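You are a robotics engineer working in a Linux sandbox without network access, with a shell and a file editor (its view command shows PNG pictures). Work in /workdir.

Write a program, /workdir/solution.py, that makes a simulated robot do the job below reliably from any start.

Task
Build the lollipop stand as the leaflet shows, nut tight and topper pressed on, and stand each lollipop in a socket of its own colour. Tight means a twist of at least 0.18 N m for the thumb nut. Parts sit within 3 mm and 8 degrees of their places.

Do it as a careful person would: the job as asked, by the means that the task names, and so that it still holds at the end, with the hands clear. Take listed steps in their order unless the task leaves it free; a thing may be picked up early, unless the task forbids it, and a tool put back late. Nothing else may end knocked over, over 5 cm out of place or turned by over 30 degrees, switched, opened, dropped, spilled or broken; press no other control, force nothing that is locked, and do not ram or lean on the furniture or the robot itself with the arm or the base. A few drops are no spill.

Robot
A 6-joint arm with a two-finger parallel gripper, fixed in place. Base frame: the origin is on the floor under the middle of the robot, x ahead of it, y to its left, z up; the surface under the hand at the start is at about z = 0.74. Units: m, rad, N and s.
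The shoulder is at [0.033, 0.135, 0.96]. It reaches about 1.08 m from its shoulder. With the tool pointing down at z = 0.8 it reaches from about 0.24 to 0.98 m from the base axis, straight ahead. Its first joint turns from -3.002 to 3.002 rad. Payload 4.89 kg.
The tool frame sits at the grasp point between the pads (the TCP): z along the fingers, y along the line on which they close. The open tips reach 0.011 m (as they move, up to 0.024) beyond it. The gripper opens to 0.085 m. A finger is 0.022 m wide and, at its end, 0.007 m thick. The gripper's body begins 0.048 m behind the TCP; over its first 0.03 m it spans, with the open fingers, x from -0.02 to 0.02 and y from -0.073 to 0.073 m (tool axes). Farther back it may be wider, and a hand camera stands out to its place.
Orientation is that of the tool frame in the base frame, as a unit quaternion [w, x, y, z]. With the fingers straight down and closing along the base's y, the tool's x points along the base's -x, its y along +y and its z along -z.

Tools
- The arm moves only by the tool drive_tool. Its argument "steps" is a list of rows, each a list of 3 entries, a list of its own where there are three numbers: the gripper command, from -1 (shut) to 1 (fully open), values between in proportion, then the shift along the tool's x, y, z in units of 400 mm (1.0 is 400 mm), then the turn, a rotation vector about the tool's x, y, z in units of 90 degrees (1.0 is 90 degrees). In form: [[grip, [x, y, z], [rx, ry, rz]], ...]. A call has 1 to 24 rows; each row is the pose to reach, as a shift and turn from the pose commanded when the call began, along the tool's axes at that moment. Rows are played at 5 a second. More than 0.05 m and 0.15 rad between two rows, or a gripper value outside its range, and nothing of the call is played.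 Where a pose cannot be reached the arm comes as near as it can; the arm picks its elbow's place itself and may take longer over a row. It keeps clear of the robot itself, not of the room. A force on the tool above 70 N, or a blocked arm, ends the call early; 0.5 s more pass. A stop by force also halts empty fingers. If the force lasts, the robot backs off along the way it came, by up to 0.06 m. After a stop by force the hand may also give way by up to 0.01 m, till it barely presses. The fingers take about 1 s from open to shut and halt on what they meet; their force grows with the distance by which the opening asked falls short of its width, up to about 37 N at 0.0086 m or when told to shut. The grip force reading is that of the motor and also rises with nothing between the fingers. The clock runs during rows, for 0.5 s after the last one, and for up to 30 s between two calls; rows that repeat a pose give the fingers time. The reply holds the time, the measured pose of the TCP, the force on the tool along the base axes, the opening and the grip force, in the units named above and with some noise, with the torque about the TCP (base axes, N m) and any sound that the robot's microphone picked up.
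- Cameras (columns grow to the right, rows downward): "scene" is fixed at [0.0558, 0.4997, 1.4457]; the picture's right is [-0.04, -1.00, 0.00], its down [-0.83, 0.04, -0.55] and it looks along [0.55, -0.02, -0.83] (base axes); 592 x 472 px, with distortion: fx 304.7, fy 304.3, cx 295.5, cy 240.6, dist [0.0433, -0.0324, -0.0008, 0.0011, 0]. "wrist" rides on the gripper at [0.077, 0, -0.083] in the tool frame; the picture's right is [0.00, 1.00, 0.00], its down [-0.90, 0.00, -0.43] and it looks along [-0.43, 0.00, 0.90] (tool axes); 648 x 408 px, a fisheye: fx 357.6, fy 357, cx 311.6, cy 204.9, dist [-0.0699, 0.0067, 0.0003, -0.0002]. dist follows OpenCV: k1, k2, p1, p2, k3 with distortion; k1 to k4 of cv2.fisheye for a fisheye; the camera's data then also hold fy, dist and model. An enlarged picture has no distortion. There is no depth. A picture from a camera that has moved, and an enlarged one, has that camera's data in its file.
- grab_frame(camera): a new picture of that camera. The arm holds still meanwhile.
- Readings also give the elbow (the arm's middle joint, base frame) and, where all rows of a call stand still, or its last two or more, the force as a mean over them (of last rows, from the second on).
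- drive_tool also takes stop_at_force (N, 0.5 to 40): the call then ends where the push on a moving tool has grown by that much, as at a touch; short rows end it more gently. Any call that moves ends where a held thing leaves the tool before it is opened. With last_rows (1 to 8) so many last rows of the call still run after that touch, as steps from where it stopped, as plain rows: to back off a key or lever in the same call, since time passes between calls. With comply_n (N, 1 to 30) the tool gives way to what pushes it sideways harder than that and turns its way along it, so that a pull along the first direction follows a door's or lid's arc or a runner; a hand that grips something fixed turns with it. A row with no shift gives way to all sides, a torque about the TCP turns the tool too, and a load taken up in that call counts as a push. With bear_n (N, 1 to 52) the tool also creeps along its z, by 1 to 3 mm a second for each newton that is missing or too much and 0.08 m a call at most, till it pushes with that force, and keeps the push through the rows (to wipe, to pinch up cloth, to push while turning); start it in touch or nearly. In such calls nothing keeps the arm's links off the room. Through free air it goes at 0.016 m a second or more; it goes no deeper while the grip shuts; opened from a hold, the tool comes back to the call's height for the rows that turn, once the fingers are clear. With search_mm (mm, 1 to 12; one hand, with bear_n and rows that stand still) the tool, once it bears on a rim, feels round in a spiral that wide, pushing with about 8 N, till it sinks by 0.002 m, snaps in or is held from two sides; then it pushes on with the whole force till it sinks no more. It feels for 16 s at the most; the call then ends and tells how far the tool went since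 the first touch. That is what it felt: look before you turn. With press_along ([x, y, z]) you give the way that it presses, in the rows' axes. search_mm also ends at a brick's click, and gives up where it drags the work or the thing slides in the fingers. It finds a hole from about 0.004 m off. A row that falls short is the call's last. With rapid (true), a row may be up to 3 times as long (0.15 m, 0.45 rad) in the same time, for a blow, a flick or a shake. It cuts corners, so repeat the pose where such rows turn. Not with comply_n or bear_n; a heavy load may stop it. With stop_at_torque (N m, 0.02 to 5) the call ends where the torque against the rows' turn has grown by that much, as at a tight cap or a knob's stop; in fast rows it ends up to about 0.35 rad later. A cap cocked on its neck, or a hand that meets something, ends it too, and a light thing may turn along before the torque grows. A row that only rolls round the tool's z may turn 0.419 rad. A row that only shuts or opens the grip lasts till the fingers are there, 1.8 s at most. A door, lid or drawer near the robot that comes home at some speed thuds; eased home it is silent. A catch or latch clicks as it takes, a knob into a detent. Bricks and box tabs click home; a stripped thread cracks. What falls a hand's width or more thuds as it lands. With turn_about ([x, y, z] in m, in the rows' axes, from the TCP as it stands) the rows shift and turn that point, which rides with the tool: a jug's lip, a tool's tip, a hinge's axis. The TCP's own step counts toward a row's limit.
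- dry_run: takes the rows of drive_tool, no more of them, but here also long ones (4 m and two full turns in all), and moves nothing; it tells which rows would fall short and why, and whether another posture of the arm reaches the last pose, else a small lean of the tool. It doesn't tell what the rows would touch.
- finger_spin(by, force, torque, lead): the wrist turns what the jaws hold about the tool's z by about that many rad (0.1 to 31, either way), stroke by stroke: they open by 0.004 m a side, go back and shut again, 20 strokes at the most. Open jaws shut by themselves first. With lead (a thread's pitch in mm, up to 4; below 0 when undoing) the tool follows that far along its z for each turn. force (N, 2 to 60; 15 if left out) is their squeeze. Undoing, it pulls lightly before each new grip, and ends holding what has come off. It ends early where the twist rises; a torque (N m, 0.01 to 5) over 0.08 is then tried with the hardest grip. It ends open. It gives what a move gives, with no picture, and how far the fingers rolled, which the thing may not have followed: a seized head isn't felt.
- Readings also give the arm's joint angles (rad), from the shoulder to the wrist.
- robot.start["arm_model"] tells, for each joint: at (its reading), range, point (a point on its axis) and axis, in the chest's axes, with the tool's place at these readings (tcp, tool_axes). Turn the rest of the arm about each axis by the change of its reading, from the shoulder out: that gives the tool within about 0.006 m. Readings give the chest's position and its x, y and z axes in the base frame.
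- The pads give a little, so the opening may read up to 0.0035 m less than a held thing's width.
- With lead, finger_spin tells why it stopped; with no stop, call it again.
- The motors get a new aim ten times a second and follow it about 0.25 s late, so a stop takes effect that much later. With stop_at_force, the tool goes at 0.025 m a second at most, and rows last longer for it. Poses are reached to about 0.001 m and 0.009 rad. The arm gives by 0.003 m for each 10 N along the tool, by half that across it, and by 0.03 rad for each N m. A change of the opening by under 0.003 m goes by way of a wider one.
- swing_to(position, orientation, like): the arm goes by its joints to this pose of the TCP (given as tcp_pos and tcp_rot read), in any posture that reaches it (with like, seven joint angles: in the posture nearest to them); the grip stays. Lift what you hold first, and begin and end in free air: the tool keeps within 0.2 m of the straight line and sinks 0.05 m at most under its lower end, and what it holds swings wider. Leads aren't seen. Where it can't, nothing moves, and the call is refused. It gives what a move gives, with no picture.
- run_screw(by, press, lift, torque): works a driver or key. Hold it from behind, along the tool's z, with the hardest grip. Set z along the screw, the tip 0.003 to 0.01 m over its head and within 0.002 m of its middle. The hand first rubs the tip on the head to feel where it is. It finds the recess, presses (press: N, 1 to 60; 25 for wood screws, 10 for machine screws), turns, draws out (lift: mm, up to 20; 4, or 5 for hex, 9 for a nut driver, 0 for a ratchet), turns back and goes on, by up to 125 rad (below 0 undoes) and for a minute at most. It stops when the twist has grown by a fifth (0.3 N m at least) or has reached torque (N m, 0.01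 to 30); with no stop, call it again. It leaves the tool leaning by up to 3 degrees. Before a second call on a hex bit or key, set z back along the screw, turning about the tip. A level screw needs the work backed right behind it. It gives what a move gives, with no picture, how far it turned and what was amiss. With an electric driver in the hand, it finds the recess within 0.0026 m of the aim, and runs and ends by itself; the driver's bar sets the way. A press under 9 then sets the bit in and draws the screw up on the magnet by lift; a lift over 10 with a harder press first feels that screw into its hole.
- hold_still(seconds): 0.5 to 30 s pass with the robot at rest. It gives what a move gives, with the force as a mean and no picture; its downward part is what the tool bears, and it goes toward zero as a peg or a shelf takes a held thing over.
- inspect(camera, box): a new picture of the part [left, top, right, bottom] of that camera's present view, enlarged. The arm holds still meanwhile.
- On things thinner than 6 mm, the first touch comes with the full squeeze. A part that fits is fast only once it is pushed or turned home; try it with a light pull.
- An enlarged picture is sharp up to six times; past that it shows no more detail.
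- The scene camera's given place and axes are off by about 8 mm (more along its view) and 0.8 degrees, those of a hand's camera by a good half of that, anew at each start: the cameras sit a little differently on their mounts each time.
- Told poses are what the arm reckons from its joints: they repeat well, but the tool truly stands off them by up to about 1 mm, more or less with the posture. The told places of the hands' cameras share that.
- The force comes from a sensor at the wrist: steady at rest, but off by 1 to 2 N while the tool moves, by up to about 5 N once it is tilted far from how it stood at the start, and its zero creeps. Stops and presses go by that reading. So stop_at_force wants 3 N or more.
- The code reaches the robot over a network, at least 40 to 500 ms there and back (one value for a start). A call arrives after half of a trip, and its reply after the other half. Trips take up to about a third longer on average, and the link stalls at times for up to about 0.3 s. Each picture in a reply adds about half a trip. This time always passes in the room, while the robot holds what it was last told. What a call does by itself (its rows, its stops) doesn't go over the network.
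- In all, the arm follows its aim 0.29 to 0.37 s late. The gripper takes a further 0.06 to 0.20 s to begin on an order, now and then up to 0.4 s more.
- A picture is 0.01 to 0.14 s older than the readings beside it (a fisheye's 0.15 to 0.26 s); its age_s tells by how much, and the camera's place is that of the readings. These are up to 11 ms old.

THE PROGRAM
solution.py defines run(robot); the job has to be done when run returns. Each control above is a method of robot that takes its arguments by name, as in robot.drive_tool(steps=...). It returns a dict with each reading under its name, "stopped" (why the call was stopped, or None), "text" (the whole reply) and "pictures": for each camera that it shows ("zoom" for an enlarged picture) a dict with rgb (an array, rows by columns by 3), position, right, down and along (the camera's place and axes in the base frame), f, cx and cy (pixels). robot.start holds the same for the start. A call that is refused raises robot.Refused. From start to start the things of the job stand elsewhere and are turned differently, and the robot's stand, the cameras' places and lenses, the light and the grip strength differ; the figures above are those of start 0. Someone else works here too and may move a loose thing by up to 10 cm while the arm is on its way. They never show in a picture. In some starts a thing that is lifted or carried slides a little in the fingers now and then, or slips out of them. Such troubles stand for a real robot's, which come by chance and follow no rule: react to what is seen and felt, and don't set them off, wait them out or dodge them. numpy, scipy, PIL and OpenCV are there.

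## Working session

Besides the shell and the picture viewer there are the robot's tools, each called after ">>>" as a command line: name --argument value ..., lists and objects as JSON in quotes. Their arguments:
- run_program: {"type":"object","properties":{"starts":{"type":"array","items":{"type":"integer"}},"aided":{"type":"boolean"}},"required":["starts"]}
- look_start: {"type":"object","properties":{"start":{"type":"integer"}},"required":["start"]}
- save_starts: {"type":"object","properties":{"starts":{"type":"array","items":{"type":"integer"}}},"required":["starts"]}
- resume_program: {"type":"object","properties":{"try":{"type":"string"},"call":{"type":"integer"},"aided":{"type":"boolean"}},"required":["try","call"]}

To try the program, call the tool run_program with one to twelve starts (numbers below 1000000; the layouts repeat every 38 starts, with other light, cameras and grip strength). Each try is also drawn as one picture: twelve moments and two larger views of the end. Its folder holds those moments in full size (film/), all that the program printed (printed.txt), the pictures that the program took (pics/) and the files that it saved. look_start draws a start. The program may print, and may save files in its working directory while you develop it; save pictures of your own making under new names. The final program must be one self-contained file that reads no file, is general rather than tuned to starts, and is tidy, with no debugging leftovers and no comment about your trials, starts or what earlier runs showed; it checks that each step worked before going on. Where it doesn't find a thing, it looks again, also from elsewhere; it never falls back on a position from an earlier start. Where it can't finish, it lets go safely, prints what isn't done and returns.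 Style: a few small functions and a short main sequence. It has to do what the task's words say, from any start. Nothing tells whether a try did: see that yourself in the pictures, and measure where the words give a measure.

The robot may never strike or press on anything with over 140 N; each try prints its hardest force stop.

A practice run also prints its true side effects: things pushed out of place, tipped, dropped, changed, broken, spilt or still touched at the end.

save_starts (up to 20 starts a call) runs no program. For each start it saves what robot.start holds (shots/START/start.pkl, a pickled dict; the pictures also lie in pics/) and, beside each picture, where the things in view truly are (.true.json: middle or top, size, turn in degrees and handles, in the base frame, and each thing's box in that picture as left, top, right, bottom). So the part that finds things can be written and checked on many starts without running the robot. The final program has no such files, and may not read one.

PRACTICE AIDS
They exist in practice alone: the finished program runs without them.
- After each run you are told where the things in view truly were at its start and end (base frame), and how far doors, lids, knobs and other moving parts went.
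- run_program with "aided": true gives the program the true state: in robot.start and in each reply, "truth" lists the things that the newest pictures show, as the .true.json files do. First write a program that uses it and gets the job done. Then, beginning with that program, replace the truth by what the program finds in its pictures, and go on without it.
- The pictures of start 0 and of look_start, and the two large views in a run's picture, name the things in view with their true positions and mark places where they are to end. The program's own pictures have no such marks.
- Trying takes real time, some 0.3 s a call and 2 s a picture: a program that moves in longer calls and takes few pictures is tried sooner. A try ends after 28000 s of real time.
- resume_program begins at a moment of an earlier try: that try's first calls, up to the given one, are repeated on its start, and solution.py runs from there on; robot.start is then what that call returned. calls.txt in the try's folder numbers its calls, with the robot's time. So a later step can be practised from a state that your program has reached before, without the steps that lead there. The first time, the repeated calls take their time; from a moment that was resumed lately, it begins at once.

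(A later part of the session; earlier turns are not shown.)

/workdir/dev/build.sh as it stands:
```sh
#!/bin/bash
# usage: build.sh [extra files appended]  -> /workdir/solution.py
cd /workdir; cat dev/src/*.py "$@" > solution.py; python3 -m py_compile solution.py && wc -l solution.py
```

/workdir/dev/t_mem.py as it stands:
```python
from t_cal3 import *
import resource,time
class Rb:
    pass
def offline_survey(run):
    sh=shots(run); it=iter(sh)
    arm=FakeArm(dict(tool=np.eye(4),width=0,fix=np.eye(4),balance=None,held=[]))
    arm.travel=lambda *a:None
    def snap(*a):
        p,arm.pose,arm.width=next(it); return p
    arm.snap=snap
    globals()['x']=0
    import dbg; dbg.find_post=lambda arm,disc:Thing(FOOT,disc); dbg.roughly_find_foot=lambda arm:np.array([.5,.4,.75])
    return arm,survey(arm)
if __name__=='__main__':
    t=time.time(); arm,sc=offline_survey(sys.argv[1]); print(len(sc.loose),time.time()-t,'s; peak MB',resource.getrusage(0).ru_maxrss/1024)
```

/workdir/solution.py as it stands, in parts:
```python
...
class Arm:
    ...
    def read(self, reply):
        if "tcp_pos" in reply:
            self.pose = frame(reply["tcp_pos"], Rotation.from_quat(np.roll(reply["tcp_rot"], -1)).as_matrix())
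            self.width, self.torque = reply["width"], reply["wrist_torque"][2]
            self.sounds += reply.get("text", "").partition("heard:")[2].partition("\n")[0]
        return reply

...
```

```bash
cd /workdir; cat dev/src/60_job.py
```

```text
# ---------------------------------------------------------------- picking up and putting down

NUDGES = 0.0012 * np.array([(0, 0), (0, 0), (1, 0), (-1, 0), (0, 1), (0, -1), (2, 0), (-2, 0)])


def backed_off(tool, rise=0.0):
    return shifted(tool, rise * UP - BACK_OFF * axis_of(tool))


def approach(arm, scene, tool):
    if close_to(tool, arm.pose):
        arm.slide(tool)
    else:
        arm.travel(tool, scene.relief())


def measure_hold(arm):
    """See how the held part sits between the fingers. Returns the view without that part."""
    kind = arm.held.kind
    view = arm.look(NEAR if kind.is_lollipop else WIDE)
    seen = fit_held(Thing(kind, arm.pose @ arm.held.pose), arm.pose, view)
    if seen.score < 0.5:
        raise Trouble(f"the {kind.name} is not seen in the hand")
    arm.held = Thing(kind, inv(arm.pose) @ seen.pose, seen.score)
    return view.behind(solids_of([seen]))


def grasp(arm, scene, thing, grip):
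    """Feel the way down to a grip, shut the fingers and lift."""
    kind, nearly = grip.kind, shifted(grip.tool, -0.008 * axis_of(grip.tool))
    scene.failed_grips.append(grip.tool)
    rows = line([arm.aim, backed_off(grip.tool), nearly], 0.005) + line([nearly, grip.tool], 0.002)
    if arm.drive(rows, stop_at_force=5):
        if np.linalg.norm(place_of(arm.pose) - place_of(grip.tool)) > 0.004:
            raise Trouble(f"something is in the way of the fingers at the {kind.name}")
        arm.slide(shifted(arm.pose, 0.001 * UP))
    arm.set_gap(0)
    scene.loose.remove(thing)
    if not max(kind.width - 0.005, kind.width / 2) < arm.width < kind.width + 0.003:
        arm.set_gap(grip.gap)
        raise Trouble(f"the fingers did not close on the {kind.name}")
    scene.failed_grips.pop()
    arm.held = Thing(kind, inv(arm.pose) @ thing.pose)
    if kind.reversible and axis_of(arm.held.pose)[0] > 0.35:
        arm.held = arm.held.reversed
    arm.slide(within_reach(shifted(arm.aim, 0.07 * UP)))


def pick(arm, scene, thing, goals):
    """Take a thing up, after a close look at it. Returns the spots that it may go to."""
    for looks in range(4):
        grip, spots = plan_pick(scene, thing, goals, arm.pose)
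        if grip.cost == np.inf:
            raise Trouble(f"there is no way to grip the {thing.kind.name}")
        arm.gap, above = grip.gap, within_reach(backed_off(grip.tool, 0.045))
        settled = looks == 3 or looks > 0 and close_to(above, arm.pose)
        approach(arm, scene, above)
        if settled:
            break
        scene.confirm(thing, arm.look())
    grasp(arm, scene, thing, grip)
    measure_hold(arm)
    return spots


def standoff(arm, scene, spot, tool):
    """A pose near a spot from which the camera sees both the held part and where it is to go. Over a
    tier, it sees the end of a stick against the socket's colour."""
    if spot.host in (None, scene.rack):
        return shifted(tool, (spot.depth + 0.03) * UP)
    if spot.host is not scene.foot:
        sight = apply(tool, EYE)[0] - place_of(spot.pose)
        return shifted(tool, (spot.depth - 0.006) * UP + 0.02 * sight / sight[2])
    aside = unit(-tool[:3, 0] * [1, 1, 0]) * (0.015 if arm.held.kind.keyed else arm.held.kind.radius + 0.015)
    return within_reach(made_safe(shifted(tool, (spot.depth + 0.02) * UP + aside), scene.relief(), arm.points))


def lower(arm, spot, tool):
    """Feel the way down to a tool pose, slowly where the part may meet an edge. Returns whether the
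    part is so far on its way that it can only end on its seat."""
    kind, edges = arm.held.kind, np.array([spot.depth, spot.depth + POST_TOP - STUD_TOP, 0])
    heights = [spot.depth + 0.005]
    while heights[-1] > -0.001:
        heights.append(max(heights[-1] - (0.0015 if abs(edges - heights[-1]).min() < 0.008 else 0.005), -0.001))
    rows = [shifted(tool, height * UP) for height in heights]
    arm.slide(shifted(tool, (arm.aim[2, 3] - tool[2, 3]) * UP), rows[0])
    arm.sounds = ""
    arm.drive(rows, stop_at_force=4 if kind.is_lollipop else 8)
    short = arm.pose[2, 3] - tool[2, 3]
    if kind.is_lollipop and spot.host:
        return short < spot.depth / 2 and (spot.host.kind is RACK or runs_into_socket(arm, spot))
    last_edge = edges[1] if edges[1] > 0.001 else edges[0]
    return short < max(0.004, last_edge - 0.015) or "snap" in arm.sounds


def runs_into_socket(arm, spot):
    """Whether the held lollipop's pale stick is seen to cover a coloured socket's mouth, but not its wall."""
    view, mouth = arm.look(NEAR), along(spot.pose, spot.depth)
    away = unit((mouth - place_of(view.camera)) * [1, 1, 0])
    middles = mouth + [0.003 * away, -0.0072 * away - 0.002 * UP]
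    rgb = sample(view.rgb, view.project(middles + np.linspace(-0.004, 0.004, 17)[:, None, None] * np.cross(UP, away)))
    saturation = cv2.blur(1 - rgb.min(-1) / (rgb.max(-1) + 1), (1, 3))
    at_mouth, at_wall = saturation.min(0) / saturation[:, 1].max()
    return at_mouth < 0.6 and at_wall > 0.5


def let_go(arm, gap):
    """Open the fingers and back away; a part that could roll off first comes to rest between them."""
    held, arm.held = arm.held, None
    if tilt_of(arm.pose @ held.pose) > 0.5:
        arm.set_gap(min(gap, held.kind.width + 0.006))
        arm.call("hold_still", seconds=2)
    arm.set_gap(gap)
    arm.slide(backed_off(arm.aim), within_reach(backed_off(arm.aim, 0.04)))


def put(arm, scene, spots):
    """Carry the held part to the best of these spots and leave it there. Returns that spot."""
    kind, seen, nudges = arm.held.kind, None, list(NUDGES)
    for _ in range(2 * len(NUDGES)):
        grip, spot = plan_put(scene, kind, arm.held.pose, spots, arm.pose)
        if grip.cost == np.inf or not nudges:
            break
        near = standoff(arm, scene, spot, grip.tool)
        if spot is seen and close_to(near, arm.pose, 0.005):
            nudge = unit(grip.tool[:3, :2].T * [1, 1, 0]).T @ nudges.pop(0)
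            if lower(arm, spot, shifted(grip.tool, nudge)):
                let_go(arm, grip.gap)
                return spot
            arm.slide(shifted(arm.aim, (near[2, 3] - arm.aim[2, 3]) * UP), near)
            spot.onward += 0 if spot.host else HALT_COST
        approach(arm, scene, near)
        view, seen = measure_hold(arm), spot
        if spot.host:
            scene.fit_host(spot.host, view)
    raise Trouble(f"the {kind.name} does not go into its place")


def move_part(arm, scene, thing, goals):
    """Pick a thing up, put it on a goal or a halt, and see that it stays. Returns whether it was a goal."""
    kind, spot = thing.kind, put(arm, scene, pick(arm, scene, thing, goals))
    view, thing = arm.look(), Thing(kind, spot.pose)
    if spot not in goals:
        scene.loose.append(thing)
        scene.confirm(thing, view)
    elif scene.shows(thing, [view]):
        scene.stand.append(thing)
    else:
        raise Trouble(f"the {kind.name} did not stay where it was put")
    return spot in goals


def way_out(scene, thing):
    """The shift that frees a fallen thing: on a tier, to the rim between two sockets; else away from the foot."""
    if not (tier := scene.tier_under(thing)):
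        return 0.035 * heading(bearing(thing.middle - scene.foot.middle))
    mouths = apply(tier.pose, [mouth for _, mouth in tier.kind.sockets])
    outward = heading(bearing(mouths[np.argsort(apart(mouths, thing.middle))[:2]].mean(0) - tier.middle))
    return (tier.middle + (tier.kind.radius - 0.006) * outward - thing.middle) * [1, 1, 0]


def draw_out(arm, scene, thing):
    """Press the shut fingers on a thing that the stand keeps from being gripped, and draw it clear."""
    way = way_out(scene, thing)
    press = plan_press(scene, thing, way)
    if press.cost < np.inf:
        arm.gap = 0
        arm.travel(shifted(press.tool, 0.02 * UP), scene.relief())
        scene.loose.remove(thing)
        if arm.drive(line([arm.aim, shifted(press.tool, -0.012 * UP)], 0.0015), stop_at_force=4):
            rows = 3 * [arm.aim] + line([arm.aim, shifted(arm.aim, way)], 0.002)
            arm.drive(rows, bear_n=4, press_along=(-arm.aim[2, :3]).tolist())
        arm.slide(shifted(arm.aim, 0.02 * UP))
        raise Trouble(f"the {thing.kind.name} has fallen too close to the stand")


def withdraw(arm, scene):
    """Get the hand away from whatever it was at, and set down on the bare table what it holds."""
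    arm.drive(line([arm.aim, within_reach(shifted(arm.aim, 0.05 * UP) if arm.held else backed_off(arm.aim, 0.03))]))
    if arm.held:
        kind = arm.held.kind
        halts = [spot for spot in scene.halts(kind, Relief(solids_of(scene.things()))) if not spot.host]
        if not halts:
            raise Trouble(f"there is no room to set the {kind.name} down")
        grip = plan_put(scene, kind, arm.held.pose, halts, arm.pose)[0]
        place = place_of(halts[0].pose) * [1, 1, 0] + (TABLE + tip_reach(kind.width) + 0.002) * UP
        tool = grip.tool if grip.cost < np.inf else tool_pose(place, -UP, np.float64(0))
        arm.travel(shifted(tool, 0.09 * UP), ALOFT)
        arm.drive(line([arm.aim, tool], 0.002), stop_at_force=4)
        scene.loose.append(Thing(NAMED[kind.name], arm.pose @ arm.held.pose))
        let_go(arm, kind.width + 0.018)


def is_in_place(arm, scene, thing, views):
    """Whether a part is seen on the stand. A lollipop that these views may hide is also looked for from above."""
    seen = scene.shows(thing, views)
    if not seen and thing.kind.is_lollipop:
        arm.travel(lookout(thing.middle + (thing.middle - scene.foot.middle) * [0.5, 0.5, 0], 1.06, angle=0), ALOFT)
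        seen = scene.shows(thing, [arm.look()])
    return seen


def review(arm, scene):
    """Look at the stand from all sides and bring the scene up to date. Returns the views."""
    views, arm.gap = [], 0
    for pose in foot_poses(place_of(scene.foot.pose)):
        arm.travel(pose, ALOFT)
        views.append(arm.look())
    scene.find_stand(views)
    if len(scene.tiers) < 2 and (foot := find_post(arm, scene.foot.pose)).score > SURE:
        scene.foot.pose = foot.pose
    scene.stand = [thing for thing in scene.stand if not thing.in_socket or is_in_place(arm, scene, thing, views)]
    for view in views:
        scene.observe(view)
    return views


def take_stock(arm, scene):
    """Withdraw and review, again if that meets with trouble itself."""
    for _ in range(3):
        try:
            withdraw(arm, scene)
            return review(arm, scene)
        except Trouble as trouble:
            failure = trouble
    raise failure


# ---------------------------------------------------------------- the job

TRIES = 12
TIGHT = 0.23  # N m at the wrist, with a margin for its sensor
FIRM, SEATED = 0.32, 0.47  # twists that the nut bears only once it is home: for a while, or at all


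def look_closer(arm, scene, thing):
    """Make sure of a thing from above, and from a side where the stand does not hide it."""
    lean, arm.gap = np.interp(apart(thing.middle, SHOULDER), [0.7, 1.1], [0, 0.5]), 0
    poses = [lookout(thing.middle, 1.06, roll, lean) for roll in (0, -1.3, 1.3, -2.6, 2.6)]
    arm.travel(max(poses, key=lambda pose: min(apart(apply(pose, EYE)[0], scene.foot.middle), 0.15)), ALOFT)
    scene.confirm(thing, arm.look())


def seek(arm, scene, kind, spare):
    """Look about until all but `spare` parts of a kind are known for sure: closer at what may be one,
    else all over the table."""
    poses = [pose for turned in (0.1, -0.5, 0.5) for pose in survey_poses(place_of(scene.foot.pose), turned)]
    while poses and scene.missing(kind) > spare:
        unsure = [thing for thing in scene.loose_parts(kind) if thing.score <= SURE and scene.doubted(thing) < 2]
        if unsure:
            with suppress(NotThere):
                look_closer(arm, scene, unsure[0])
        else:
            arm.gap = 0
            arm.travel(poses.pop(0), ALOFT)
            scene.observe(arm.look())


def route_cost(arm, scene, thing, goals, without=()):
    scene = copy(scene)
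    scene.loose = [other for other in scene.loose if other not in without]
    return plan_pick(scene, thing, goals, arm.pose)[0].cost


def first_move(arm, scene, things, goals):
    """The easiest of these things with its goals, or else a neighbour that blocks one. None if there is neither."""
    costs = [route_cost(arm, scene, thing, goals) for thing in things]
    if min(costs, default=np.inf) < np.inf:
        return things[np.argmin(costs)], goals
    for thing in things:
        others = sorted(scene.loose, key=lambda other: apart(other.middle, thing.middle))[1:]
        near = [other for other in others if apart(other.middle, thing.middle) < 0.3]
        if route_cost(arm, scene, thing, goals, near) < np.inf:
            alone = [other for other in near if route_cost(arm, scene, thing, goals, [other]) < np.inf]
            for other in alone + near:
                if route_cost(arm, scene, other, []) < np.inf:
                    return other, []
    return None


def next_move(arm, scene, kind, goals):
    """The thing to move next, and its goals, to get a part of this kind to one of these."""
    seek(arm, scene, kind, kind.count - sum(thing.kind is kind for thing in scene.stand) - 1)
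    if not (things := scene.loose_parts(kind)):
        raise DeadEnd(f"the {kind.name} is not in sight")
    if not (move := first_move(arm, scene, things, goals)):
        look_closer(arm, scene, things[0])
        if apart(things[0].middle, scene.foot.middle) < 0.15:
            draw_out(arm, scene, things[0])
        raise DeadEnd(f"there is no way to bring the {kind.name} to its place")
    return move


def bring(arm, scene, kind, goals):
    """Take a part of this kind to one of the goals, through halts and troubles as they come."""
    failure, tries = None, 0
    while tries < TRIES:
        try:
            if failure:
                views = take_stock(arm, scene)
                for thing in (Thing(kind, goal.pose) for goal in goals):
                    if scene.missing(kind) > 0 and is_in_place(arm, scene, thing, views):
                        scene.stand.append(thing)
                        return
                for tier in scene.tiers:
                    scene.discover(views, tier)
            if move_part(arm, scene, *next_move(arm, scene, kind, goals)):
                return
            failure, tries = None, tries + 1
        except Trouble as trouble:
            failure, tries = trouble, tries + trouble.tries
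    raise Trouble(failure or f"the {kind.name} was set down too often")


def is_trapped(scene, thing):
    """Whether the stand, as it grows, would make a loose thing hard or impossible to grip."""
    fixtures, stand = [scene.rack, scene.leaflet, scene.foot], scene.stand_before(thing.kind)
    now, later = (pick_options(thing, solids_of(things)).cost.min() for things in (fixtures, fixtures + stand))
    return later > now + 5


def hardest_socket(scene, foot):
    """What the lower tier's least accessible socket would cost if the foot had this pose. It is the better,
    the more leans of the hand can serve it."""
    stand = stacked_on(foot)
    relief, costs = Relief(solids_of(stand + [scene.leaflet, scene.wall])), []
    for kind, spots in free_sockets([], stand[:2]).items():
        tools = np.array([spot.pose for spot in spots])[:, None, None] @ holds(kind)[0][3:6]
        costs += [cost.min() + 2 * np.isinf(cost).sum() for cost in judge(relief, kind, tools).cost.min(2)]
    return max(costs)


def in_the_way(things, site):
    """Those things that the foot would meet at this pose."""
    return [thing for thing in things if Relief(solids_of([thing])).rise(along(site, 0.004)[None], 0.085) > 0]


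def better_site(scene):
    """A pose close by for the foot, if the leaflet or the arm's reach bars a socket where it is."""
    if hardest_socket(scene, scene.foot.pose) < np.inf:
        return None
    shifts = np.concatenate([distance * heading(np.arange(12) * np.pi / 6) for distance in (0.045, 0.08, 0.12)])
    sites = [site for site in shifted(scene.foot.pose, shifts) if not in_the_way([scene.rack, scene.tray], site)]
    costs = [hardest_socket(scene, site) + 50 * apart(place_of(site), scene.foot.middle)
             + 2 * len(in_the_way(scene.loose, site)) for site in sites]
    return sites[np.argmin(costs)] if min(costs, default=np.inf) < np.inf else None


def move_foot(arm, scene, site):
    """Take the foot by its flat post, just clear of the table, to this pose."""
    tools = spun(scene.foot.pose @ frame((POST_TOP - 0.008) * UP, turn([np.pi, 0, 0])), [0, np.pi])
    tool, arm.gap = tools[abs(posture(tools).roll).argmin()], 0.04
    goal = site @ inv(scene.foot.pose) @ tool
    arm.travel(shifted(tool, 0.07 * UP), scene.relief())
    if not arm.drive(line([arm.aim, tool], 0.004), stop_at_force=5):
        arm.set_gap(0)
        if arm.width > 0.004:
            arm.drive(line([arm.aim, shifted(tool, 0.006 * UP), shifted(goal, 0.006 * UP), goal], 0.003))
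            for thing in scene.stand:
                thing.pose = goal @ inv(tool) @ thing.pose
        arm.set_gap(0.04)
    arm.slide(shifted(arm.aim, 0.04 * UP))
    take_stock(arm, scene)


def make_room(arm, scene):
    """Make sure where all parts are. While it can still be done, shift the foot if a socket would be out
    of reach, and move away what lies by it or behind it."""
    kinds = list(LOOSE)
    for _ in range(TRIES):
        try:
            while kinds:
                seek(arm, scene, kinds.pop(), 0)
            site = better_site(scene)
            awkward = [] if site is None else in_the_way(scene.loose, site)
            trapped = (thing for thing in scene.loose if is_trapped(scene, thing))
            if site is not None and not awkward:
                move_foot(arm, scene, site)
            elif move := first_move(arm, scene, [*awkward, *trapped], []):
                move_part(arm, scene, *move)
            else:
                return
        except Trouble:
            take_stock(arm, scene)


def spin_nut(arm, scene, tool):
    """Spin the nut down its thread until it begins to bear."""
    arm.gap = NUT.width + 0.016
    arm.travel(shifted(tool, 0.04 * UP), scene.relief())
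    arm.drive(line([arm.aim, tool], 0.003), stop_at_force=5)
    for _ in range(4):
        if arm.call("finger_spin", by=31, force=15, torque=0.12, lead=1.0)["stopped"]:
            break
    arm.aim = arm.pose


def twist_home(arm, tool):
    """Turn the nut on in small steps until it seats hard or the pads slide down it, pressing as the twist
    grows so that the stand stays put. Returns whether the nut came to bear the twist that makes it tight."""
    arm.slide(tool, spun(tool, -2.0))
    idle, twists = arm.torque, np.zeros(1)
    arm.set_gap(0)
    while twists.max() < SEATED and sum(twists > FIRM) < 12 and posture(arm.aim).roll < 2.6 \
            and arm.pose[2, 3] > tool[2, 3] - 0.01:
        arm.drive(2 * [spun(arm.aim, 0.035)], bear_n=float(np.interp(twists[-1], [0.2, FIRM], [3, 11])))
        twists = np.append(twists, arm.torque - idle)
    arm.set_gap(NUT.width + 0.016)
    arm.aim = arm.pose
    arm.slide(shifted(arm.aim, 0.06 * UP))
    return sum(twists > TIGHT) > 3 or twists.max() >= SEATED


def tighten(arm, scene):
    """Make the nut tight, and see that it has come all the way down."""
    nut = scene.stand[-1]
    for _ in range(3):
        tool = tool_pose(along(scene.foot.pose, NUT_TIGHT + 0.029), -UP, np.float64(0))
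        spin_nut(arm, scene, shifted(tool, 0.002 * UP))
        tight = twist_home(arm, tool)
        views = take_stock(arm, scene)
        guesses = [shifted(scene.foot.pose, height * UP) for height in (NUT_TIGHT, STACK[NUT])]
        nut.pose = best_fit(NUT.shape, guesses, views, (0.0005, 0.0005, 0.003, 1e-6, 1e-6, 1e-6), 0.004)[0]
        if tight and nut.pose[2, 3] - guesses[0][2, 3] < 0.0025:
            return
    raise Trouble("the thumb nut does not get tight")


def press_topper(arm, scene):
    """Press on the topper with shut fingers, harder each time, until it has been heard to snap on."""
    top = tool_pose(along(scene.foot.pose, STACK[TOPPER] + TOPPER.length + tip_reach(0)), -UP, np.float64(0))
    for force in (15, 30):
        if "snap" not in arm.sounds:
            arm.gap = 0
            arm.travel(shifted(top, 0.015 * UP), scene.relief())
            arm.drive(line([arm.aim, shifted(top, -0.015 * UP)], 0.001), stop_at_force=force)
            arm.slide(shifted(top, 0.03 * UP))
    if "snap" not in arm.sounds:
        raise Trouble("the topper does not snap on")


def build_stand(arm, scene):
    for kind, height in STACK.items():
        if kind is LARGE_TIER:
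            make_room(arm, scene)
        bring(arm, scene, kind, [Spot(frame(height * UP), scene.foot, STUD_TOP - height)])
        if kind is NUT:
            tighten(arm, scene)
    press_topper(arm, scene)


def fill_tier(arm, scene, tier):
    """Stand lollipops in a tier, the easiest first."""
    given_up = set()
    while free := {kind: goals for kind, goals in free_sockets(scene.stand, [tier]).items() if kind not in given_up}:
        kind = min(free, key=lambda kind: min([route_cost(arm, scene, thing, free[kind])
                                               for thing in scene.loose_parts(kind)], default=np.inf))
        try:
            bring(arm, scene, kind, free[kind])
        except Trouble:
            given_up.add(kind)
            take_stock(arm, scene)


def stand_lollipops(arm, scene):
    """Fill the lower tier, then the upper one, and see that every socket has its lollipop."""
    for _ in range(2):
        for tier in scene.tiers:
            fill_tier(arm, scene, tier)
        take_stock(arm, scene)
        if not free_sockets(scene.stand, scene.tiers):
            return
    raise Trouble("not every socket has its lollipop")


def give_up(arm, scene, trouble):
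    """Let go safely and say what is not done."""
    placed = [thing.kind for thing in scene.stand] if scene else []
    left = [kind.name for kind in LOOSE for _ in range(kind.count - placed.count(kind))]
    print(f"Not done: {trouble}. Still to place: {', '.join(left) or 'nothing'}.")
    try:
        withdraw(arm, scene)
    except Trouble as another:
        print(f"The hand is not clear: {another}")


def run(robot):
    arm, scene = Arm(robot), None
    try:
        scene = survey(arm)
        build_stand(arm, scene)
        stand_lollipops(arm, scene)
    except Exception as trouble:
        give_up(arm, scene, trouble)
```

```bash
cd /workdir; dev/build.sh; awk 'length>120' solution.py; python3 -m pyflakes solution.py 2>&1 | head; python3 - <<'E'
import re,ast
src=open('/workdir/solution.py').read()
tree=ast.parse(src)
names=set()
for n in ast.walk(tree):
    if isinstance(n,(ast.FunctionDef,ast.ClassDef)): names.add(n.name)
for n in tree.body:
    if isinstance(n,ast.Assign):
        for t in ast.walk(n.targets[0]):
            if isinstance(t,ast.Name): names.add(t.id)
    if isinstance(n,(ast.Import,ast.ImportFrom)):
        for a in n.names: names.add(a.asname or a.name)
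for n in sorted(names):
    if len(re.findall(r'\b'+n+r'\b',src))<2: print('unused',n)
E
ls runs | sed 's/_start.*//' | uniq -c | tail -12; ls runs | grep -E '^033'; cat dev/t_prop.py | head -40; cat dev/t_surv.py | head -40
```

```text
1916 solution.py
python3.13: No module named pyflakes
      8 032
      8 033
      1 034
      1 035
      1 036
      8 037
      1 038
      1 039
      1 040
      8 041
      8 042
      1 043
033_start2
033_start27
033_start28
033_start29
033_start34
033_start35
033_start36
033_start37
from dbg import *
run='041_start1267'
for n in range(20,36):
    arm,sc,v=load(run,n)
    for t in sc.stand+sc.loose: t.score=1
    s=list(sc.sightings(v.behind(solids_of(sc.stand+sc.loose+[sc.leaflet])),LARGE_TIER))
    print(n,[(t.middle*1e3,round(np.degrees(tilt_of(t.pose)),1),round(t.score,2),sc.has_room_for(t)) for t in s])
for n in (92,95,100,104):
    arm,sc,v=load('041_start1601',n)
    for t in sc.loose_parts(NUT):
        try: sc.confirm(t,v); print(n,'ok',t.middle*1e3,np.degrees(tilt_of(t.pose)))
        except Trouble as e: print(n,e, refit(t,[v],.008,sc.floor).score, is_gone(t,v))
for n in (60,66):
    arm,sc,v=load('041_start1111',n)
    for t in sc.loose_parts(COLLAR):
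        try: sc.confirm(t,v); print(n,'ok',t.middle*1e3,np.degrees(tilt_of(t.pose)), plan_pick(sc,t,[Spot(frame(STACK[COLLAR]*UP),sc.foot,STUD_TOP-STACK[COLLAR])],arm.pose)[0].cost)
        except Trouble as e: print(n,e)
from t_mem import *
import dbg
dbg.find_post=lambda arm,disc:Thing(FOOT,disc)
def truth(start):
    d=json.load(open(glob.glob(f'/workdir/shots/{start}/pics/*scene*.true.json')[0])); return d['things'] if isinstance(d,dict) else d
def check(run):
    arm,sc=offline_survey(run); T=[t for t in truth(int(run.split('start')[1])) if t['name']!='stand foot']; used=set(); out=''
    for t in T:
        c=[(np.linalg.norm(along(x.pose,x.kind.length/2)-t['centre']),i) for i,x in enumerate(sc.loose) if t['name'] in x.kind.name]
        d,i=min(c,default=(9,0))
        if d<0.012: used.add(i)
        else: out+=f" MISS {t['name']} {t['centre'][:2]} d={d*1e3:.0f}"
    for i,x in enumerate(sc.loose):
        if i not in used and (x.score<0.8 or any(t['name'] in x.kind.name for t in T)): out+=f' EXTRA {x.kind.name} {(x.middle*1e3).round()} {x.score:.2f}'
    print(run,len(sc.loose),[k.name for k in LOOSE if sc.missing(k)],out,flush=True)
if __name__=='__main__':
    for r in sys.argv[1:]: check(r)
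```

```bash
cd /workdir/dev; (time timeout 250 python3 t_surv.py 033_start2 033_start27 033_start28 033_start29 > /tmp/s1.txt 2>&1) 2>&1 | grep real & (timeout 250 python3 t_surv.py 033_start34 033_start35 033_start36 033_start37 > /tmp/s2.txt 2>&1) & wait; cat /tmp/s1.txt /tmp/s2.txt; nproc; diff -r ../tmp/src_v7 src | grep -E '^[<>]' | cut -c1-150 | head -90
```

```text
real	1m28.668s
033_start2 17 [] 
033_start27 17 [] 
033_start28 17 [] 
033_start29 17 [] 
033_start34 17 [] 
033_start35 17 ['short sleeve'] 
033_start36 17 [] 
033_start37 17 [] 
2
> NUT_ON_EDGE = replace(NUT, shape=[piece._replace(colour="dark") for piece in NUT.shape[:2]], radius=0.0125)
<         masks["black"] = plain & (light < 0.62 * self.level)
<         masks["dark"] = plain | (light < 0.62 * self.level)  # even where it glares
>         masks["black"] = light < np.where(plain, 0.62, 0.42) * self.level
>         masks["dark"] = plain | masks["black"]  # even where it glares
<     steps = np.arange(-6, 7) * (0.004 if kind is LONG_SLEEVE else 0)
>     steps = np.arange(-6, 7) * {LONG_SLEEVE: 0.004, NUT_ON_EDGE: 0.001}.get(kind, 0)
> def as_seen(kind, tilt):
>     """How a part looks at this tilt: a socket hides most of a stick; a nut on edge shows its boss, not its hole."""
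>     if kind.is_lollipop and tilt < 0.4:
>         return replace(kind, shape=kind.shape[:-1])
>     return NUT_ON_EDGE if kind is NUT and on_its_side(tilt) else kind
> 
> 
<     shape = kind.shape[:-1] if thing.in_socket else kind.shape  # its stick is mostly hidden
>     shape = as_seen(kind, tilt).shape
<         for spot in round_patches(view, kind, level + height):
<             poses = resting_poses(kind, spot, tilt)
<             match = colour_match(view, poses, kind.shape)
>         looks = as_seen(kind, tilt)
>         for spot in round_patches(view, looks, level + height):
>             poses = resting_poses(looks, spot, tilt)
>             match = colour_match(view, poses, looks.shape)
>                 if looks is NUT_ON_EDGE:
>                     yield Thing(kind, poses[match.argmax()]).reversed.pose
> def plan_press(scene, thing, way):
>     """The best pose from which shut fingers can draw a thing this way: on its middle, or else its stick or edge."""
>     if thing.kind.is_lollipop:
>         spots = along(thing.pose, np.array([[thing.kind.middle], [0.03], [0.008]]))
>     else:
>         spots = thing.middle + np.outer([0, 0.4, 0.8], thing.kind.radius * unit(way))
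>     tops = spots + np.outer(Relief(solids_of([thing])).rise(spots[:, None], 0.002), UP)
>     relief, tools = Relief(solids_of(scene.things(but=thing))), frame(tops)[:, None, None] @ holds(FINGERTIPS)[0]
>     onward = judge(relief, FINGERTIPS, shifted(tools, way)).cost + 3 * np.arange(3)[:, None, None]
>     return cheapest(judge(relief, FINGERTIPS, tools), onward)
> 
> 
< def draw_out(arm, scene, thing, tier):
<     """Press the shut fingers on a thing that has fallen on to a tier, and draw it to the rim between two sockets."""
> def way_out(scene, thing):
>     """The shift that frees a fallen thing: on a tier, to the rim between two sockets; else away from the foot."""
>     if not (tier := scene.tier_under(thing)):
>         return 0.035 * heading(bearing(thing.middle - scene.foot.middle))
<     way = (tier.middle + (tier.kind.radius - 0.006) * outward - thing.middle) * [1, 1, 0]
<     tools = frame(thing.middle + (thing.middle - tier.middle) * UP) @ holds(FINGERTIPS)[0]
<     relief = Relief(solids_of(scene.things(but=thing)))
<     press = cheapest(judge(relief, FINGERTIPS, tools), judge(relief, FINGERTIPS, shifted(tools, way)).cost)
>     return (tier.middle + (tier.kind.radius - 0.006) * outward - thing.middle) * [1, 1, 0]
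> 
> 
> def draw_out(arm, scene, thing):
>     """Press the shut fingers on a thing that the stand keeps from being gripped, and draw it clear."""
>     way = way_out(scene, thing)
>     press = plan_press(scene, thing, way)
<         if arm.drive(line([arm.aim, shifted(press.tool, -0.008 * UP)], 0.0015), stop_at_force=4):
>         if arm.drive(line([arm.aim, shifted(press.tool, -0.012 * UP)], 0.0015), stop_at_force=4):
<         raise Trouble(f"the {thing.kind.name} has fallen on to the {tier.kind.name}")
>         raise Trouble(f"the {thing.kind.name} has fallen too close to the stand")
<         if tier := scene.tier_under(things[0]):
<             draw_out(arm, scene, things[0], tier)
>         if apart(things[0].middle, scene.foot.middle) < 0.15:
>             draw_out(arm, scene, things[0])
```

```bash
cd /workdir; cp -r dev/src tmp/src_v9; cp solution.py tmp/final_v9.py; md5sum solution.py; tail -12 solution.py
```

```text
17c5d5946e84852a59d01d1552329e1f  solution.py
    except Trouble as another:
        print(f"The hand is not clear: {another}")


def run(robot):
    arm, scene = Arm(robot), None
    try:
        scene = survey(arm)
        build_stand(arm, scene)
        stand_lollipops(arm, scene)
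    except Exception as trouble:
        give_up(arm, scene, trouble)
```

>>> run_program --starts '[3050,3054,3055,3057,3059,3060,3062,3063]' --aided false

```text
start 3050: the program ran to its end; ended at 1338 s after 587 calls; force stops 0; side effects: none; picture: runs/044_start3050/film.png
truly, at the start (base frame, m): stand foot middle [0.415, 0.474, 0.837], turned -140.0 degrees; large tier middle [0.284, 0.652, 0.755], turned -42.0 degrees; small tier middle [0.458, 0.78, 0.755], turned -36.0 degrees; short sleeve middle [0.107, 0.457, 0.751], turned -97.0 degrees; long sleeve middle [0.234, 0.93, 0.77], turned 176.0 degrees; collar middle [0.525, 0.923, 0.744], turned -179.0 degrees; lollipop middle [0.564, 0.316, 0.752], turned -40.0 degrees; lollipop middle [0.832, 0.188, 0.748], turned 133.0 degrees; lollipop middle [0.538, 0.353, 0.752], turned -89.0 degrees; lollipop middle [0.637, 0.222, 0.754], turned 69.0 degrees; lollipop middle [0.426, 0.243, 0.748], turned 113.0 degrees; lollipop middle [0.553, 0.116, 0.748], turned -87.0 degrees; lollipop middle [0.658, 0.391, 0.755], turned -93.0 degrees; lollipop middle [0.553, 0.602, 0.748], turned -132.0 degrees; lollipop middle [0.611, 0.474, 0.748], turned 141.0 degrees; lollipop middle [0.829, 0.338, 0.748], turned 96.0 degrees
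truly, at the end (base frame, m): stand foot middle [0.416, 0.472, 0.837], turned -142.0 degrees; large tier middle [0.416, 0.472, 0.795], turned -145.0 degrees; small tier middle [0.416, 0.472, 0.884], turned 33.0 degrees; long sleeve middle [0.417, 0.472, 0.84], turned 170.0 degrees; collar middle [0.417, 0.472, 0.903], turned 147.0 degrees; lollipop middle [0.352, 0.428, 0.832], turned 170.0 degrees; lollipop middle [0.41, 0.545, 0.832], turned 20.0 degrees; lollipop middle [0.487, 0.442, 0.832], turned -90.0 degrees; lollipop middle [0.475, 0.515, 0.832], turned -51.0 degrees; lollipop middle [0.42, 0.397, 0.832], turned -176.0 degrees; lollipop middle [0.347, 0.504, 0.832], turned 49.0 degrees; lollipop middle [0.426, 0.512, 0.921], turned -1.0 degrees; lollipop middle [0.373, 0.483, 0.921], turned 99.0 degrees; lollipop middle [0.406, 0.432, 0.921], turned 148.0 degrees; lollipop middle [0.457, 0.46, 0.921], turned -113.0 degrees; thumb nut middle [0.416, 0.472, 0.914], turned 1.0 degrees

start 3054: the program ran to its end; ended at 1221 s after 536 calls; force stops 0; side effects: none; picture: runs/044_start3054/film.png
truly, at the start (base frame, m): stand foot middle [0.495, 0.558, 0.837], turned -67.0 degrees; large tier middle [0.332, 0.407, 0.755], turned -139.0 degrees; small tier middle [0.428, 0.765, 0.755], turned -63.0 degrees; short sleeve middle [0.272, 0.586, 0.751], turned 164.0 degrees; long sleeve middle [0.334, 0.613, 0.77], turned 122.0 degrees; collar middle [0.211, 0.473, 0.744], turned 108.0 degrees; lollipop middle [0.515, 0.395, 0.748], turned -10.0 degrees; lollipop middle [0.526, 0.182, 0.748], turned 136.0 degrees; lollipop middle [0.445, 0.262, 0.748], turned -172.0 degrees; lollipop middle [0.639, 0.347, 0.756], turned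 -32.0 degrees; lollipop middle [0.658, 0.401, 0.752], turned 109.0 degrees; lollipop middle [0.75, 0.139, 0.748], turned 49.0 degrees; lollipop middle [0.597, 0.221, 0.752], turned 75.0 degrees; lollipop middle [0.718, 0.415, 0.75], turned -163.0 degrees; lollipop middle [0.886, 0.237, 0.748], turned -46.0 degrees; lollipop middle [0.598, 0.433, 0.748], turned 149.0 degrees
truly, at the end (base frame, m): large tier middle [0.494, 0.558, 0.795], turned -71.0 degrees; small tier middle [0.494, 0.557, 0.884], turned -73.0 degrees; collar middle [0.494, 0.557, 0.903], turned 67.0 degrees; lollipop middle [0.519, 0.488, 0.832], turned -147.0 degrees; lollipop middle [0.57, 0.544, 0.832], turned -96.0 degrees; lollipop middle [0.442, 0.5, 0.832], turned 165.0 degrees; lollipop middle [0.469, 0.632, 0.832], turned 74.0 degrees; lollipop middle [0.417, 0.573, 0.832], turned 65.0 degrees; lollipop middle [0.547, 0.614, 0.832], turned -46.0 degrees; lollipop middle [0.531, 0.538, 0.921], turned 82.0 degrees; lollipop middle [0.512, 0.596, 0.921], turned -42.0 degrees; lollipop middle [0.458, 0.578, 0.921], turned 41.0 degrees; lollipop middle [0.473, 0.522, 0.921], turned 162.0 degrees; thumb nut middle [0.494, 0.557, 0.914], turned -33.0 degrees; ball topper middle [0.494, 0.557, 0.963], turned 6.0 degrees; leaflet middle [0.837, 0.542, 0.873], turned -49.0 degrees

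start 3055: the program ran to its end; ended at 1425 s after 593 calls; force stops 0; side effects: none; picture: runs/044_start3055/film.png
truly, at the start (base frame, m): stand foot middle [0.68, -0.4, 0.837], turned -90.0 degrees; large tier middle [0.441, -0.289, 0.755], turned 18.0 degrees; small tier middle [0.986, -0.277, 0.755], turned 42.0 degrees; short sleeve middle [0.771, -0.127, 0.751], turned 66.0 degrees; long sleeve middle [0.919, 0.023, 0.77], turned 111.0 degrees; collar middle [0.751, -0.184, 0.744], turned 18.0 degrees; lollipop middle [0.709, -0.729, 0.756], turned -103.0 degrees; lollipop middle [0.594, -0.535, 0.748], turned 101.0 degrees; lollipop middle [0.535, -0.465, 0.748], turned 92.0 degrees; lollipop middle [0.514, -0.67, 0.748], turned -147.0 degrees; lollipop middle [0.828, -0.513, 0.748], turned -6.0 degrees; lollipop middle [0.686, -0.646, 0.756], turned 130.0 degrees; lollipop middle [0.848, -0.4, 0.748], turned -121.0 degrees; lollipop middle [0.556, -0.827, 0.748], turned -40.0 degrees; lollipop middle [0.809, -0.281, 0.748], turned -33.0 degrees; lollipop middle [0.769, -0.547, 0.748], turned 37.0 degrees
truly, at the end (base frame, m): stand foot middle [0.61, -0.361, 0.837], turned -91.0 degrees; large tier middle [0.61, -0.361, 0.795], turned 86.0 degrees; small tier middle [0.61, -0.36, 0.884], turned 84.0 degrees; long sleeve middle [0.61, -0.361, 0.84], turned 57.0 degrees; collar middle [0.609, -0.36, 0.903], turned -30.0 degrees; lollipop middle [0.607, -0.435, 0.832], turned -139.0 degrees; lollipop middle [0.547, -0.318, 0.832], turned 96.0 degrees; lollipop middle [0.54, -0.395, 0.832], turned 92.0 degrees; lollipop middle [0.616, -0.282, 0.832], turned -19.0 degrees; lollipop middle [0.67, -0.405, 0.832], turned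 -129.0 degrees; lollipop middle [0.68, -0.325, 0.832], turned -19.0 degrees; lollipop middle [0.581, -0.325, 0.921], turned 59.0 degrees; lollipop middle [0.642, -0.332, 0.921], turned -63.0 degrees; lollipop middle [0.635, -0.395, 0.921], turned -140.0 degrees; lollipop middle [0.573, -0.386, 0.921], turned -92.0 degrees; thumb nut middle [0.61, -0.361, 0.914], turned 178.0 degrees

start 3057: the program ran to its end; ended at 1222 s after 513 calls; force stops 0; side effects: none; picture: runs/044_start3057/film.png
truly, at the start (base frame, m): stand foot middle [0.501, 0.359, 0.837], turned -46.0 degrees; large tier middle [0.332, 0.497, 0.755], turned -167.0 degrees; small tier middle [0.533, 0.771, 0.755], turned -3.0 degrees; short sleeve middle [0.028, 0.51, 0.751], turned -78.0 degrees; long sleeve middle [0.423, 0.708, 0.77], turned -84.0 degrees; collar middle [0.562, 0.54, 0.744], turned 153.0 degrees; lollipop middle [0.597, -0.066, 0.748], turned 104.0 degrees; lollipop middle [0.777, 0.291, 0.748], turned -105.0 degrees; lollipop middle [0.575, 0.068, 0.748], turned 59.0 degrees; lollipop middle [0.836, 0.258, 0.748], turned 68.0 degrees; lollipop middle [0.626, 0.431, 0.748], turned -85.0 degrees; lollipop middle [0.793, 0.195, 0.752], turned 131.0 degrees; lollipop middle [0.521, 0.165, 0.748], turned -75.0 degrees; lollipop middle [0.667, 0.303, 0.752], turned -169.0 degrees; lollipop middle [0.35, 0.201, 0.748], turned -168.0 degrees; lollipop middle [0.733, 0.081, 0.752], turned 10.0 degrees
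truly, at the end (base frame, m): stand foot middle [0.501, 0.358, 0.837], turned -47.0 degrees; large tier middle [0.501, 0.358, 0.795], turned 130.0 degrees; small tier middle [0.501, 0.358, 0.884], turned -52.0 degrees; long sleeve middle [0.501, 0.357, 0.84], turned -56.0 degrees; collar middle [0.5, 0.358, 0.903], turned 121.0 degrees; lollipop middle [0.552, 0.3, 0.832], turned -135.0 degrees; lollipop middle [0.576, 0.37, 0.832], turned 15.0 degrees; lollipop middle [0.477, 0.287, 0.832], turned 165.0 degrees; lollipop middle [0.451, 0.417, 0.832], turned 25.0 degrees; lollipop middle [0.428, 0.348, 0.832], turned 115.0 degrees; lollipop middle [0.528, 0.432, 0.832], turned -35.0 degrees; lollipop middle [0.543, 0.355, 0.921], turned -128.0 degrees; lollipop middle [0.506, 0.403, 0.921], turned -16.0 degrees; lollipop middle [0.458, 0.366, 0.921], turned 75.0 degrees; lollipop middle [0.493, 0.316, 0.921], turned 169.0 degrees; thumb nut middle [0.501, 0.358, 0.914], turned 45.0 degrees

start 3059: the program ran to its end; ended at 2202 s after 1002 calls; force stops 0; side effects: none; picture: runs/044_start3059/film.png
truly, at the start (base frame, m): stand foot middle [0.739, -0.104, 0.837], turned 18.0 degrees; large tier middle [0.491, 0.073, 0.755], turned 0.0 degrees; small tier middle [0.783, 0.085, 0.755], turned -108.0 degrees; short sleeve middle [0.632, 0.334, 0.751], turned 1.0 degrees; long sleeve middle [0.509, 0.196, 0.77], turned 104.0 degrees; collar middle [0.365, 0.183, 0.744], turned 114.0 degrees; lollipop middle [0.619, -0.359, 0.756], turned 86.0 degrees; lollipop middle [0.384, -0.398, 0.748], turned -100.0 degrees; lollipop middle [0.577, -0.527, 0.753], turned 166.0 degrees; lollipop middle [0.676, -0.236, 0.748], turned 91.0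 degrees; lollipop middle [0.52, -0.204, 0.748], turned -44.0 degrees; lollipop middle [0.744, -0.479, 0.749], turned -20.0 degrees; lollipop middle [0.452, -0.335, 0.748], turned -102.0 degrees; lollipop middle [0.624, -0.343, 0.761], turned -33.0 degrees; lollipop middle [0.474, -0.484, 0.748], turned -3.0 degrees; lollipop middle [0.77, -0.331, 0.748], turned -103.0 degrees
truly, at the end (base frame, m): stand foot middle [0.7, -0.033, 0.837], turned 13.0 degrees; large tier middle [0.699, -0.033, 0.795], turned 10.0 degrees; small tier middle [0.7, -0.033, 0.884], turned -172.0 degrees; collar middle [0.7, -0.032, 0.903], turned 63.0 degrees; lollipop middle [0.777, -0.02, 0.832], turned -74.0 degrees; lollipop middle [0.722, 0.04, 0.832], turned 6.0 degrees; lollipop middle [0.651, 0.023, 0.832], turned 66.0 degrees; lollipop middle [0.625, -0.044, 0.832], turned 95.0 degrees; lollipop middle [0.676, -0.103, 0.832], turned 136.0 degrees; lollipop middle [0.749, -0.091, 0.832], turned 106.0 degrees; lollipop middle [0.723, 0.001, 0.921], turned -16.0 degrees; lollipop middle [0.672, -0.066, 0.921], turned 155.0 degrees; lollipop middle [0.664, -0.008, 0.921], turned 74.0 degrees; thumb nut middle [0.7, -0.033, 0.914], turned 99.0 degrees; ball topper middle [0.7, -0.033, 0.963], turned 131.0 degrees
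Not done: not every socket has its lollipop. Still to place: orange lollipop.

start 3060: the program ran to its end; ended at 1262 s after 600 calls; force stops 0; side effects: none; picture: runs/044_start3060/film.png
truly, at the start (base frame, m): stand foot middle [0.552, 0.481, 0.837], turned -45.0 degrees; large tier middle [0.329, 0.593, 0.755], turned 145.0 degrees; small tier middle [0.557, 0.72, 0.755], turned 129.0 degrees; short sleeve middle [0.115, 0.585, 0.751], turned -128.0 degrees; long sleeve middle [0.19, 0.882, 0.77], turned -10.0 degrees; collar middle [0.255, 0.92, 0.744], turned 154.0 degrees; lollipop middle [0.668, 0.418, 0.752], turned -81.0 degrees; lollipop middle [0.646, 0.162, 0.748], turned 31.0 degrees; lollipop middle [0.699, 0.491, 0.748], turned -168.0 degrees; lollipop middle [0.441, 0.395, 0.748], turned -65.0 degrees; lollipop middle [0.618, 0.568, 0.748], turned -138.0 degrees; lollipop middle [0.888, 0.334, 0.748], turned 69.0 degrees; lollipop middle [0.76, 0.438, 0.752], turned 108.0 degrees; lollipop middle [0.563, 0.276, 0.748], turned -29.0 degrees; lollipop middle [0.674, 0.664, 0.748], turned 5.0 degrees; lollipop middle [0.716, 0.344, 0.756], turned 32.0 degrees
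truly, at the end (base frame, m): stand foot middle [0.552, 0.481, 0.837], turned -46.0 degrees; large tier middle [0.552, 0.481, 0.795], turned 132.0 degrees; small tier middle [0.552, 0.481, 0.884], turned 129.0 degrees; long sleeve middle [0.552, 0.481, 0.84], turned -25.0 degrees; collar middle [0.551, 0.481, 0.903], turned 95.0 degrees; lollipop middle [0.498, 0.538, 0.832], turned 27.0 degrees; lollipop middle [0.48, 0.467, 0.832], turned 117.0 degrees; lollipop middle [0.577, 0.553, 0.832], turned 17.0 degrees; lollipop middle [0.602, 0.427, 0.832], turned -157.0 degrees; lollipop middle [0.625, 0.5, 0.831], turned -83.0 degrees; lollipop middle [0.529, 0.409, 0.832], turned 136.0 degrees; lollipop middle [0.595, 0.476, 0.921], turned -86.0 degrees; lollipop middle [0.545, 0.439, 0.921], turned 154.0 degrees; lollipop middle [0.509, 0.488, 0.921], turned 94.0 degrees; lollipop middle [0.554, 0.523, 0.921], turned -26.0 degrees; thumb nut middle [0.552, 0.481, 0.914], turned 138.0 degrees

start 3062: the program ran to its end; ended at 1302 s after 529 calls; force stops 0; side effects: none; picture: runs/044_start3062/film.png
truly, at the start (base frame, m): stand foot middle [0.484, 0.406, 0.837], turned 115.0 degrees; large tier middle [0.207, 0.415, 0.755], turned -137.0 degrees; small tier middle [0.584, 0.567, 0.755], turned -113.0 degrees; short sleeve middle [0.162, 0.732, 0.751], turned 148.0 degrees; long sleeve middle [0.435, 0.712, 0.77], turned -9.0 degrees; collar middle [0.247, 0.752, 0.744], turned -15.0 degrees; lollipop middle [0.882, 0.12, 0.748], turned -160.0 degrees; lollipop middle [0.629, 0.378, 0.748], turned -42.0 degrees; lollipop middle [0.652, -0.017, 0.748], turned 162.0 degrees; lollipop middle [0.802, 0.231, 0.753], turned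 -11.0 degrees; lollipop middle [0.35, 0.309, 0.748], turned 63.0 degrees; lollipop middle [0.763, 0.015, 0.748], turned 85.0 degrees; lollipop middle [0.59, 0.223, 0.753], turned 61.0 degrees; lollipop middle [0.808, 0.32, 0.748], turned 113.0 degrees; lollipop middle [0.536, 0.291, 0.748], turned -44.0 degrees; lollipop middle [0.494, 0.053, 0.748], turned 80.0 degrees
truly, at the end (base frame, m): stand foot middle [0.485, 0.406, 0.837], turned 113.0 degrees; large tier middle [0.485, 0.406, 0.795], turned -69.0 degrees; small tier middle [0.485, 0.407, 0.884], turned -72.0 degrees; long sleeve middle [0.484, 0.407, 0.84], turned -157.0 degrees; collar middle [0.484, 0.407, 0.903], turned -77.0 degrees; lollipop middle [0.51, 0.336, 0.832], turned 175.0 degrees; lollipop middle [0.559, 0.397, 0.832], turned -94.0 degrees; lollipop middle [0.439, 0.349, 0.832], turned 155.0 degrees; lollipop middle [0.46, 0.48, 0.831], turned 46.0 degrees; lollipop middle [0.411, 0.416, 0.832], turned 106.0 degrees; lollipop middle [0.533, 0.468, 0.832], turned -5.0 degrees; lollipop middle [0.526, 0.385, 0.921], turned -97.0 degrees; lollipop middle [0.506, 0.445, 0.921], turned -7.0 degrees; lollipop middle [0.446, 0.427, 0.921], turned 83.0 degrees; lollipop middle [0.464, 0.368, 0.921], turned 164.0 degrees; thumb nut middle [0.485, 0.406, 0.914], turned 4.0 degrees

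start 3063: the program ran to its end; ended at 1145 s after 472 calls; force stops 0; side effects: none; picture: runs/044_start3063/film.png
truly, at the start (base frame, m): stand foot middle [0.302, 0.443, 0.837], turned 139.0 degrees; large tier middle [0.164, 0.603, 0.755], turned -138.0 degrees; small tier middle [0.458, 0.656, 0.755], turned 162.0 degrees; short sleeve middle [0.354, 0.706, 0.751], turned 128.0 degrees; long sleeve middle [0.334, 0.576, 0.77], turned 139.0 degrees; collar middle [0.253, 0.767, 0.744], turned 78.0 degrees; lollipop middle [0.621, 0.058, 0.748], turned 149.0 degrees; lollipop middle [0.608, 0.405, 0.752], turned 63.0 degrees; lollipop middle [0.368, 0.297, 0.748], turned -14.0 degrees; lollipop middle [0.77, 0.311, 0.748], turned -59.0 degrees; lollipop middle [0.525, 0.29, 0.756], turned 69.0 degrees; lollipop middle [0.501, 0.481, 0.748], turned -150.0 degrees; lollipop middle [0.536, 0.094, 0.748], turned -53.0 degrees; lollipop middle [0.8, 0.254, 0.748], turned -153.0 degrees; lollipop middle [0.594, 0.215, 0.755], turned 109.0 degrees; lollipop middle [0.427, 0.108, 0.748], turned 24.0 degrees
truly, at the end (base frame, m): large tier middle [0.305, 0.443, 0.795], turned -47.0 degrees; small tier middle [0.306, 0.442, 0.884], turned 130.0 degrees; collar middle [0.306, 0.442, 0.903], turned 31.0 degrees; lollipop middle [0.357, 0.39, 0.832], turned -122.0 degrees; lollipop middle [0.38, 0.459, 0.832], turned -102.0 degrees; lollipop middle [0.286, 0.37, 0.832], turned -173.0 degrees; lollipop middle [0.256, 0.5, 0.832], turned 27.0 degrees; lollipop middle [0.229, 0.424, 0.832], turned 109.0 degrees; lollipop middle [0.33, 0.513, 0.832], turned -22.0 degrees; lollipop middle [0.263, 0.448, 0.921], turned 75.0 degrees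; lollipop middle [0.31, 0.483, 0.921], turned 7.0 degrees; lollipop middle [0.351, 0.441, 0.921], turned -94.0 degrees; lollipop middle [0.304, 0.397, 0.921], turned -165.0 degrees; thumb nut middle [0.305, 0.442, 0.914], turned -101.0 degrees; ball topper middle [0.305, 0.442, 0.963], turned -47.0 degrees
```

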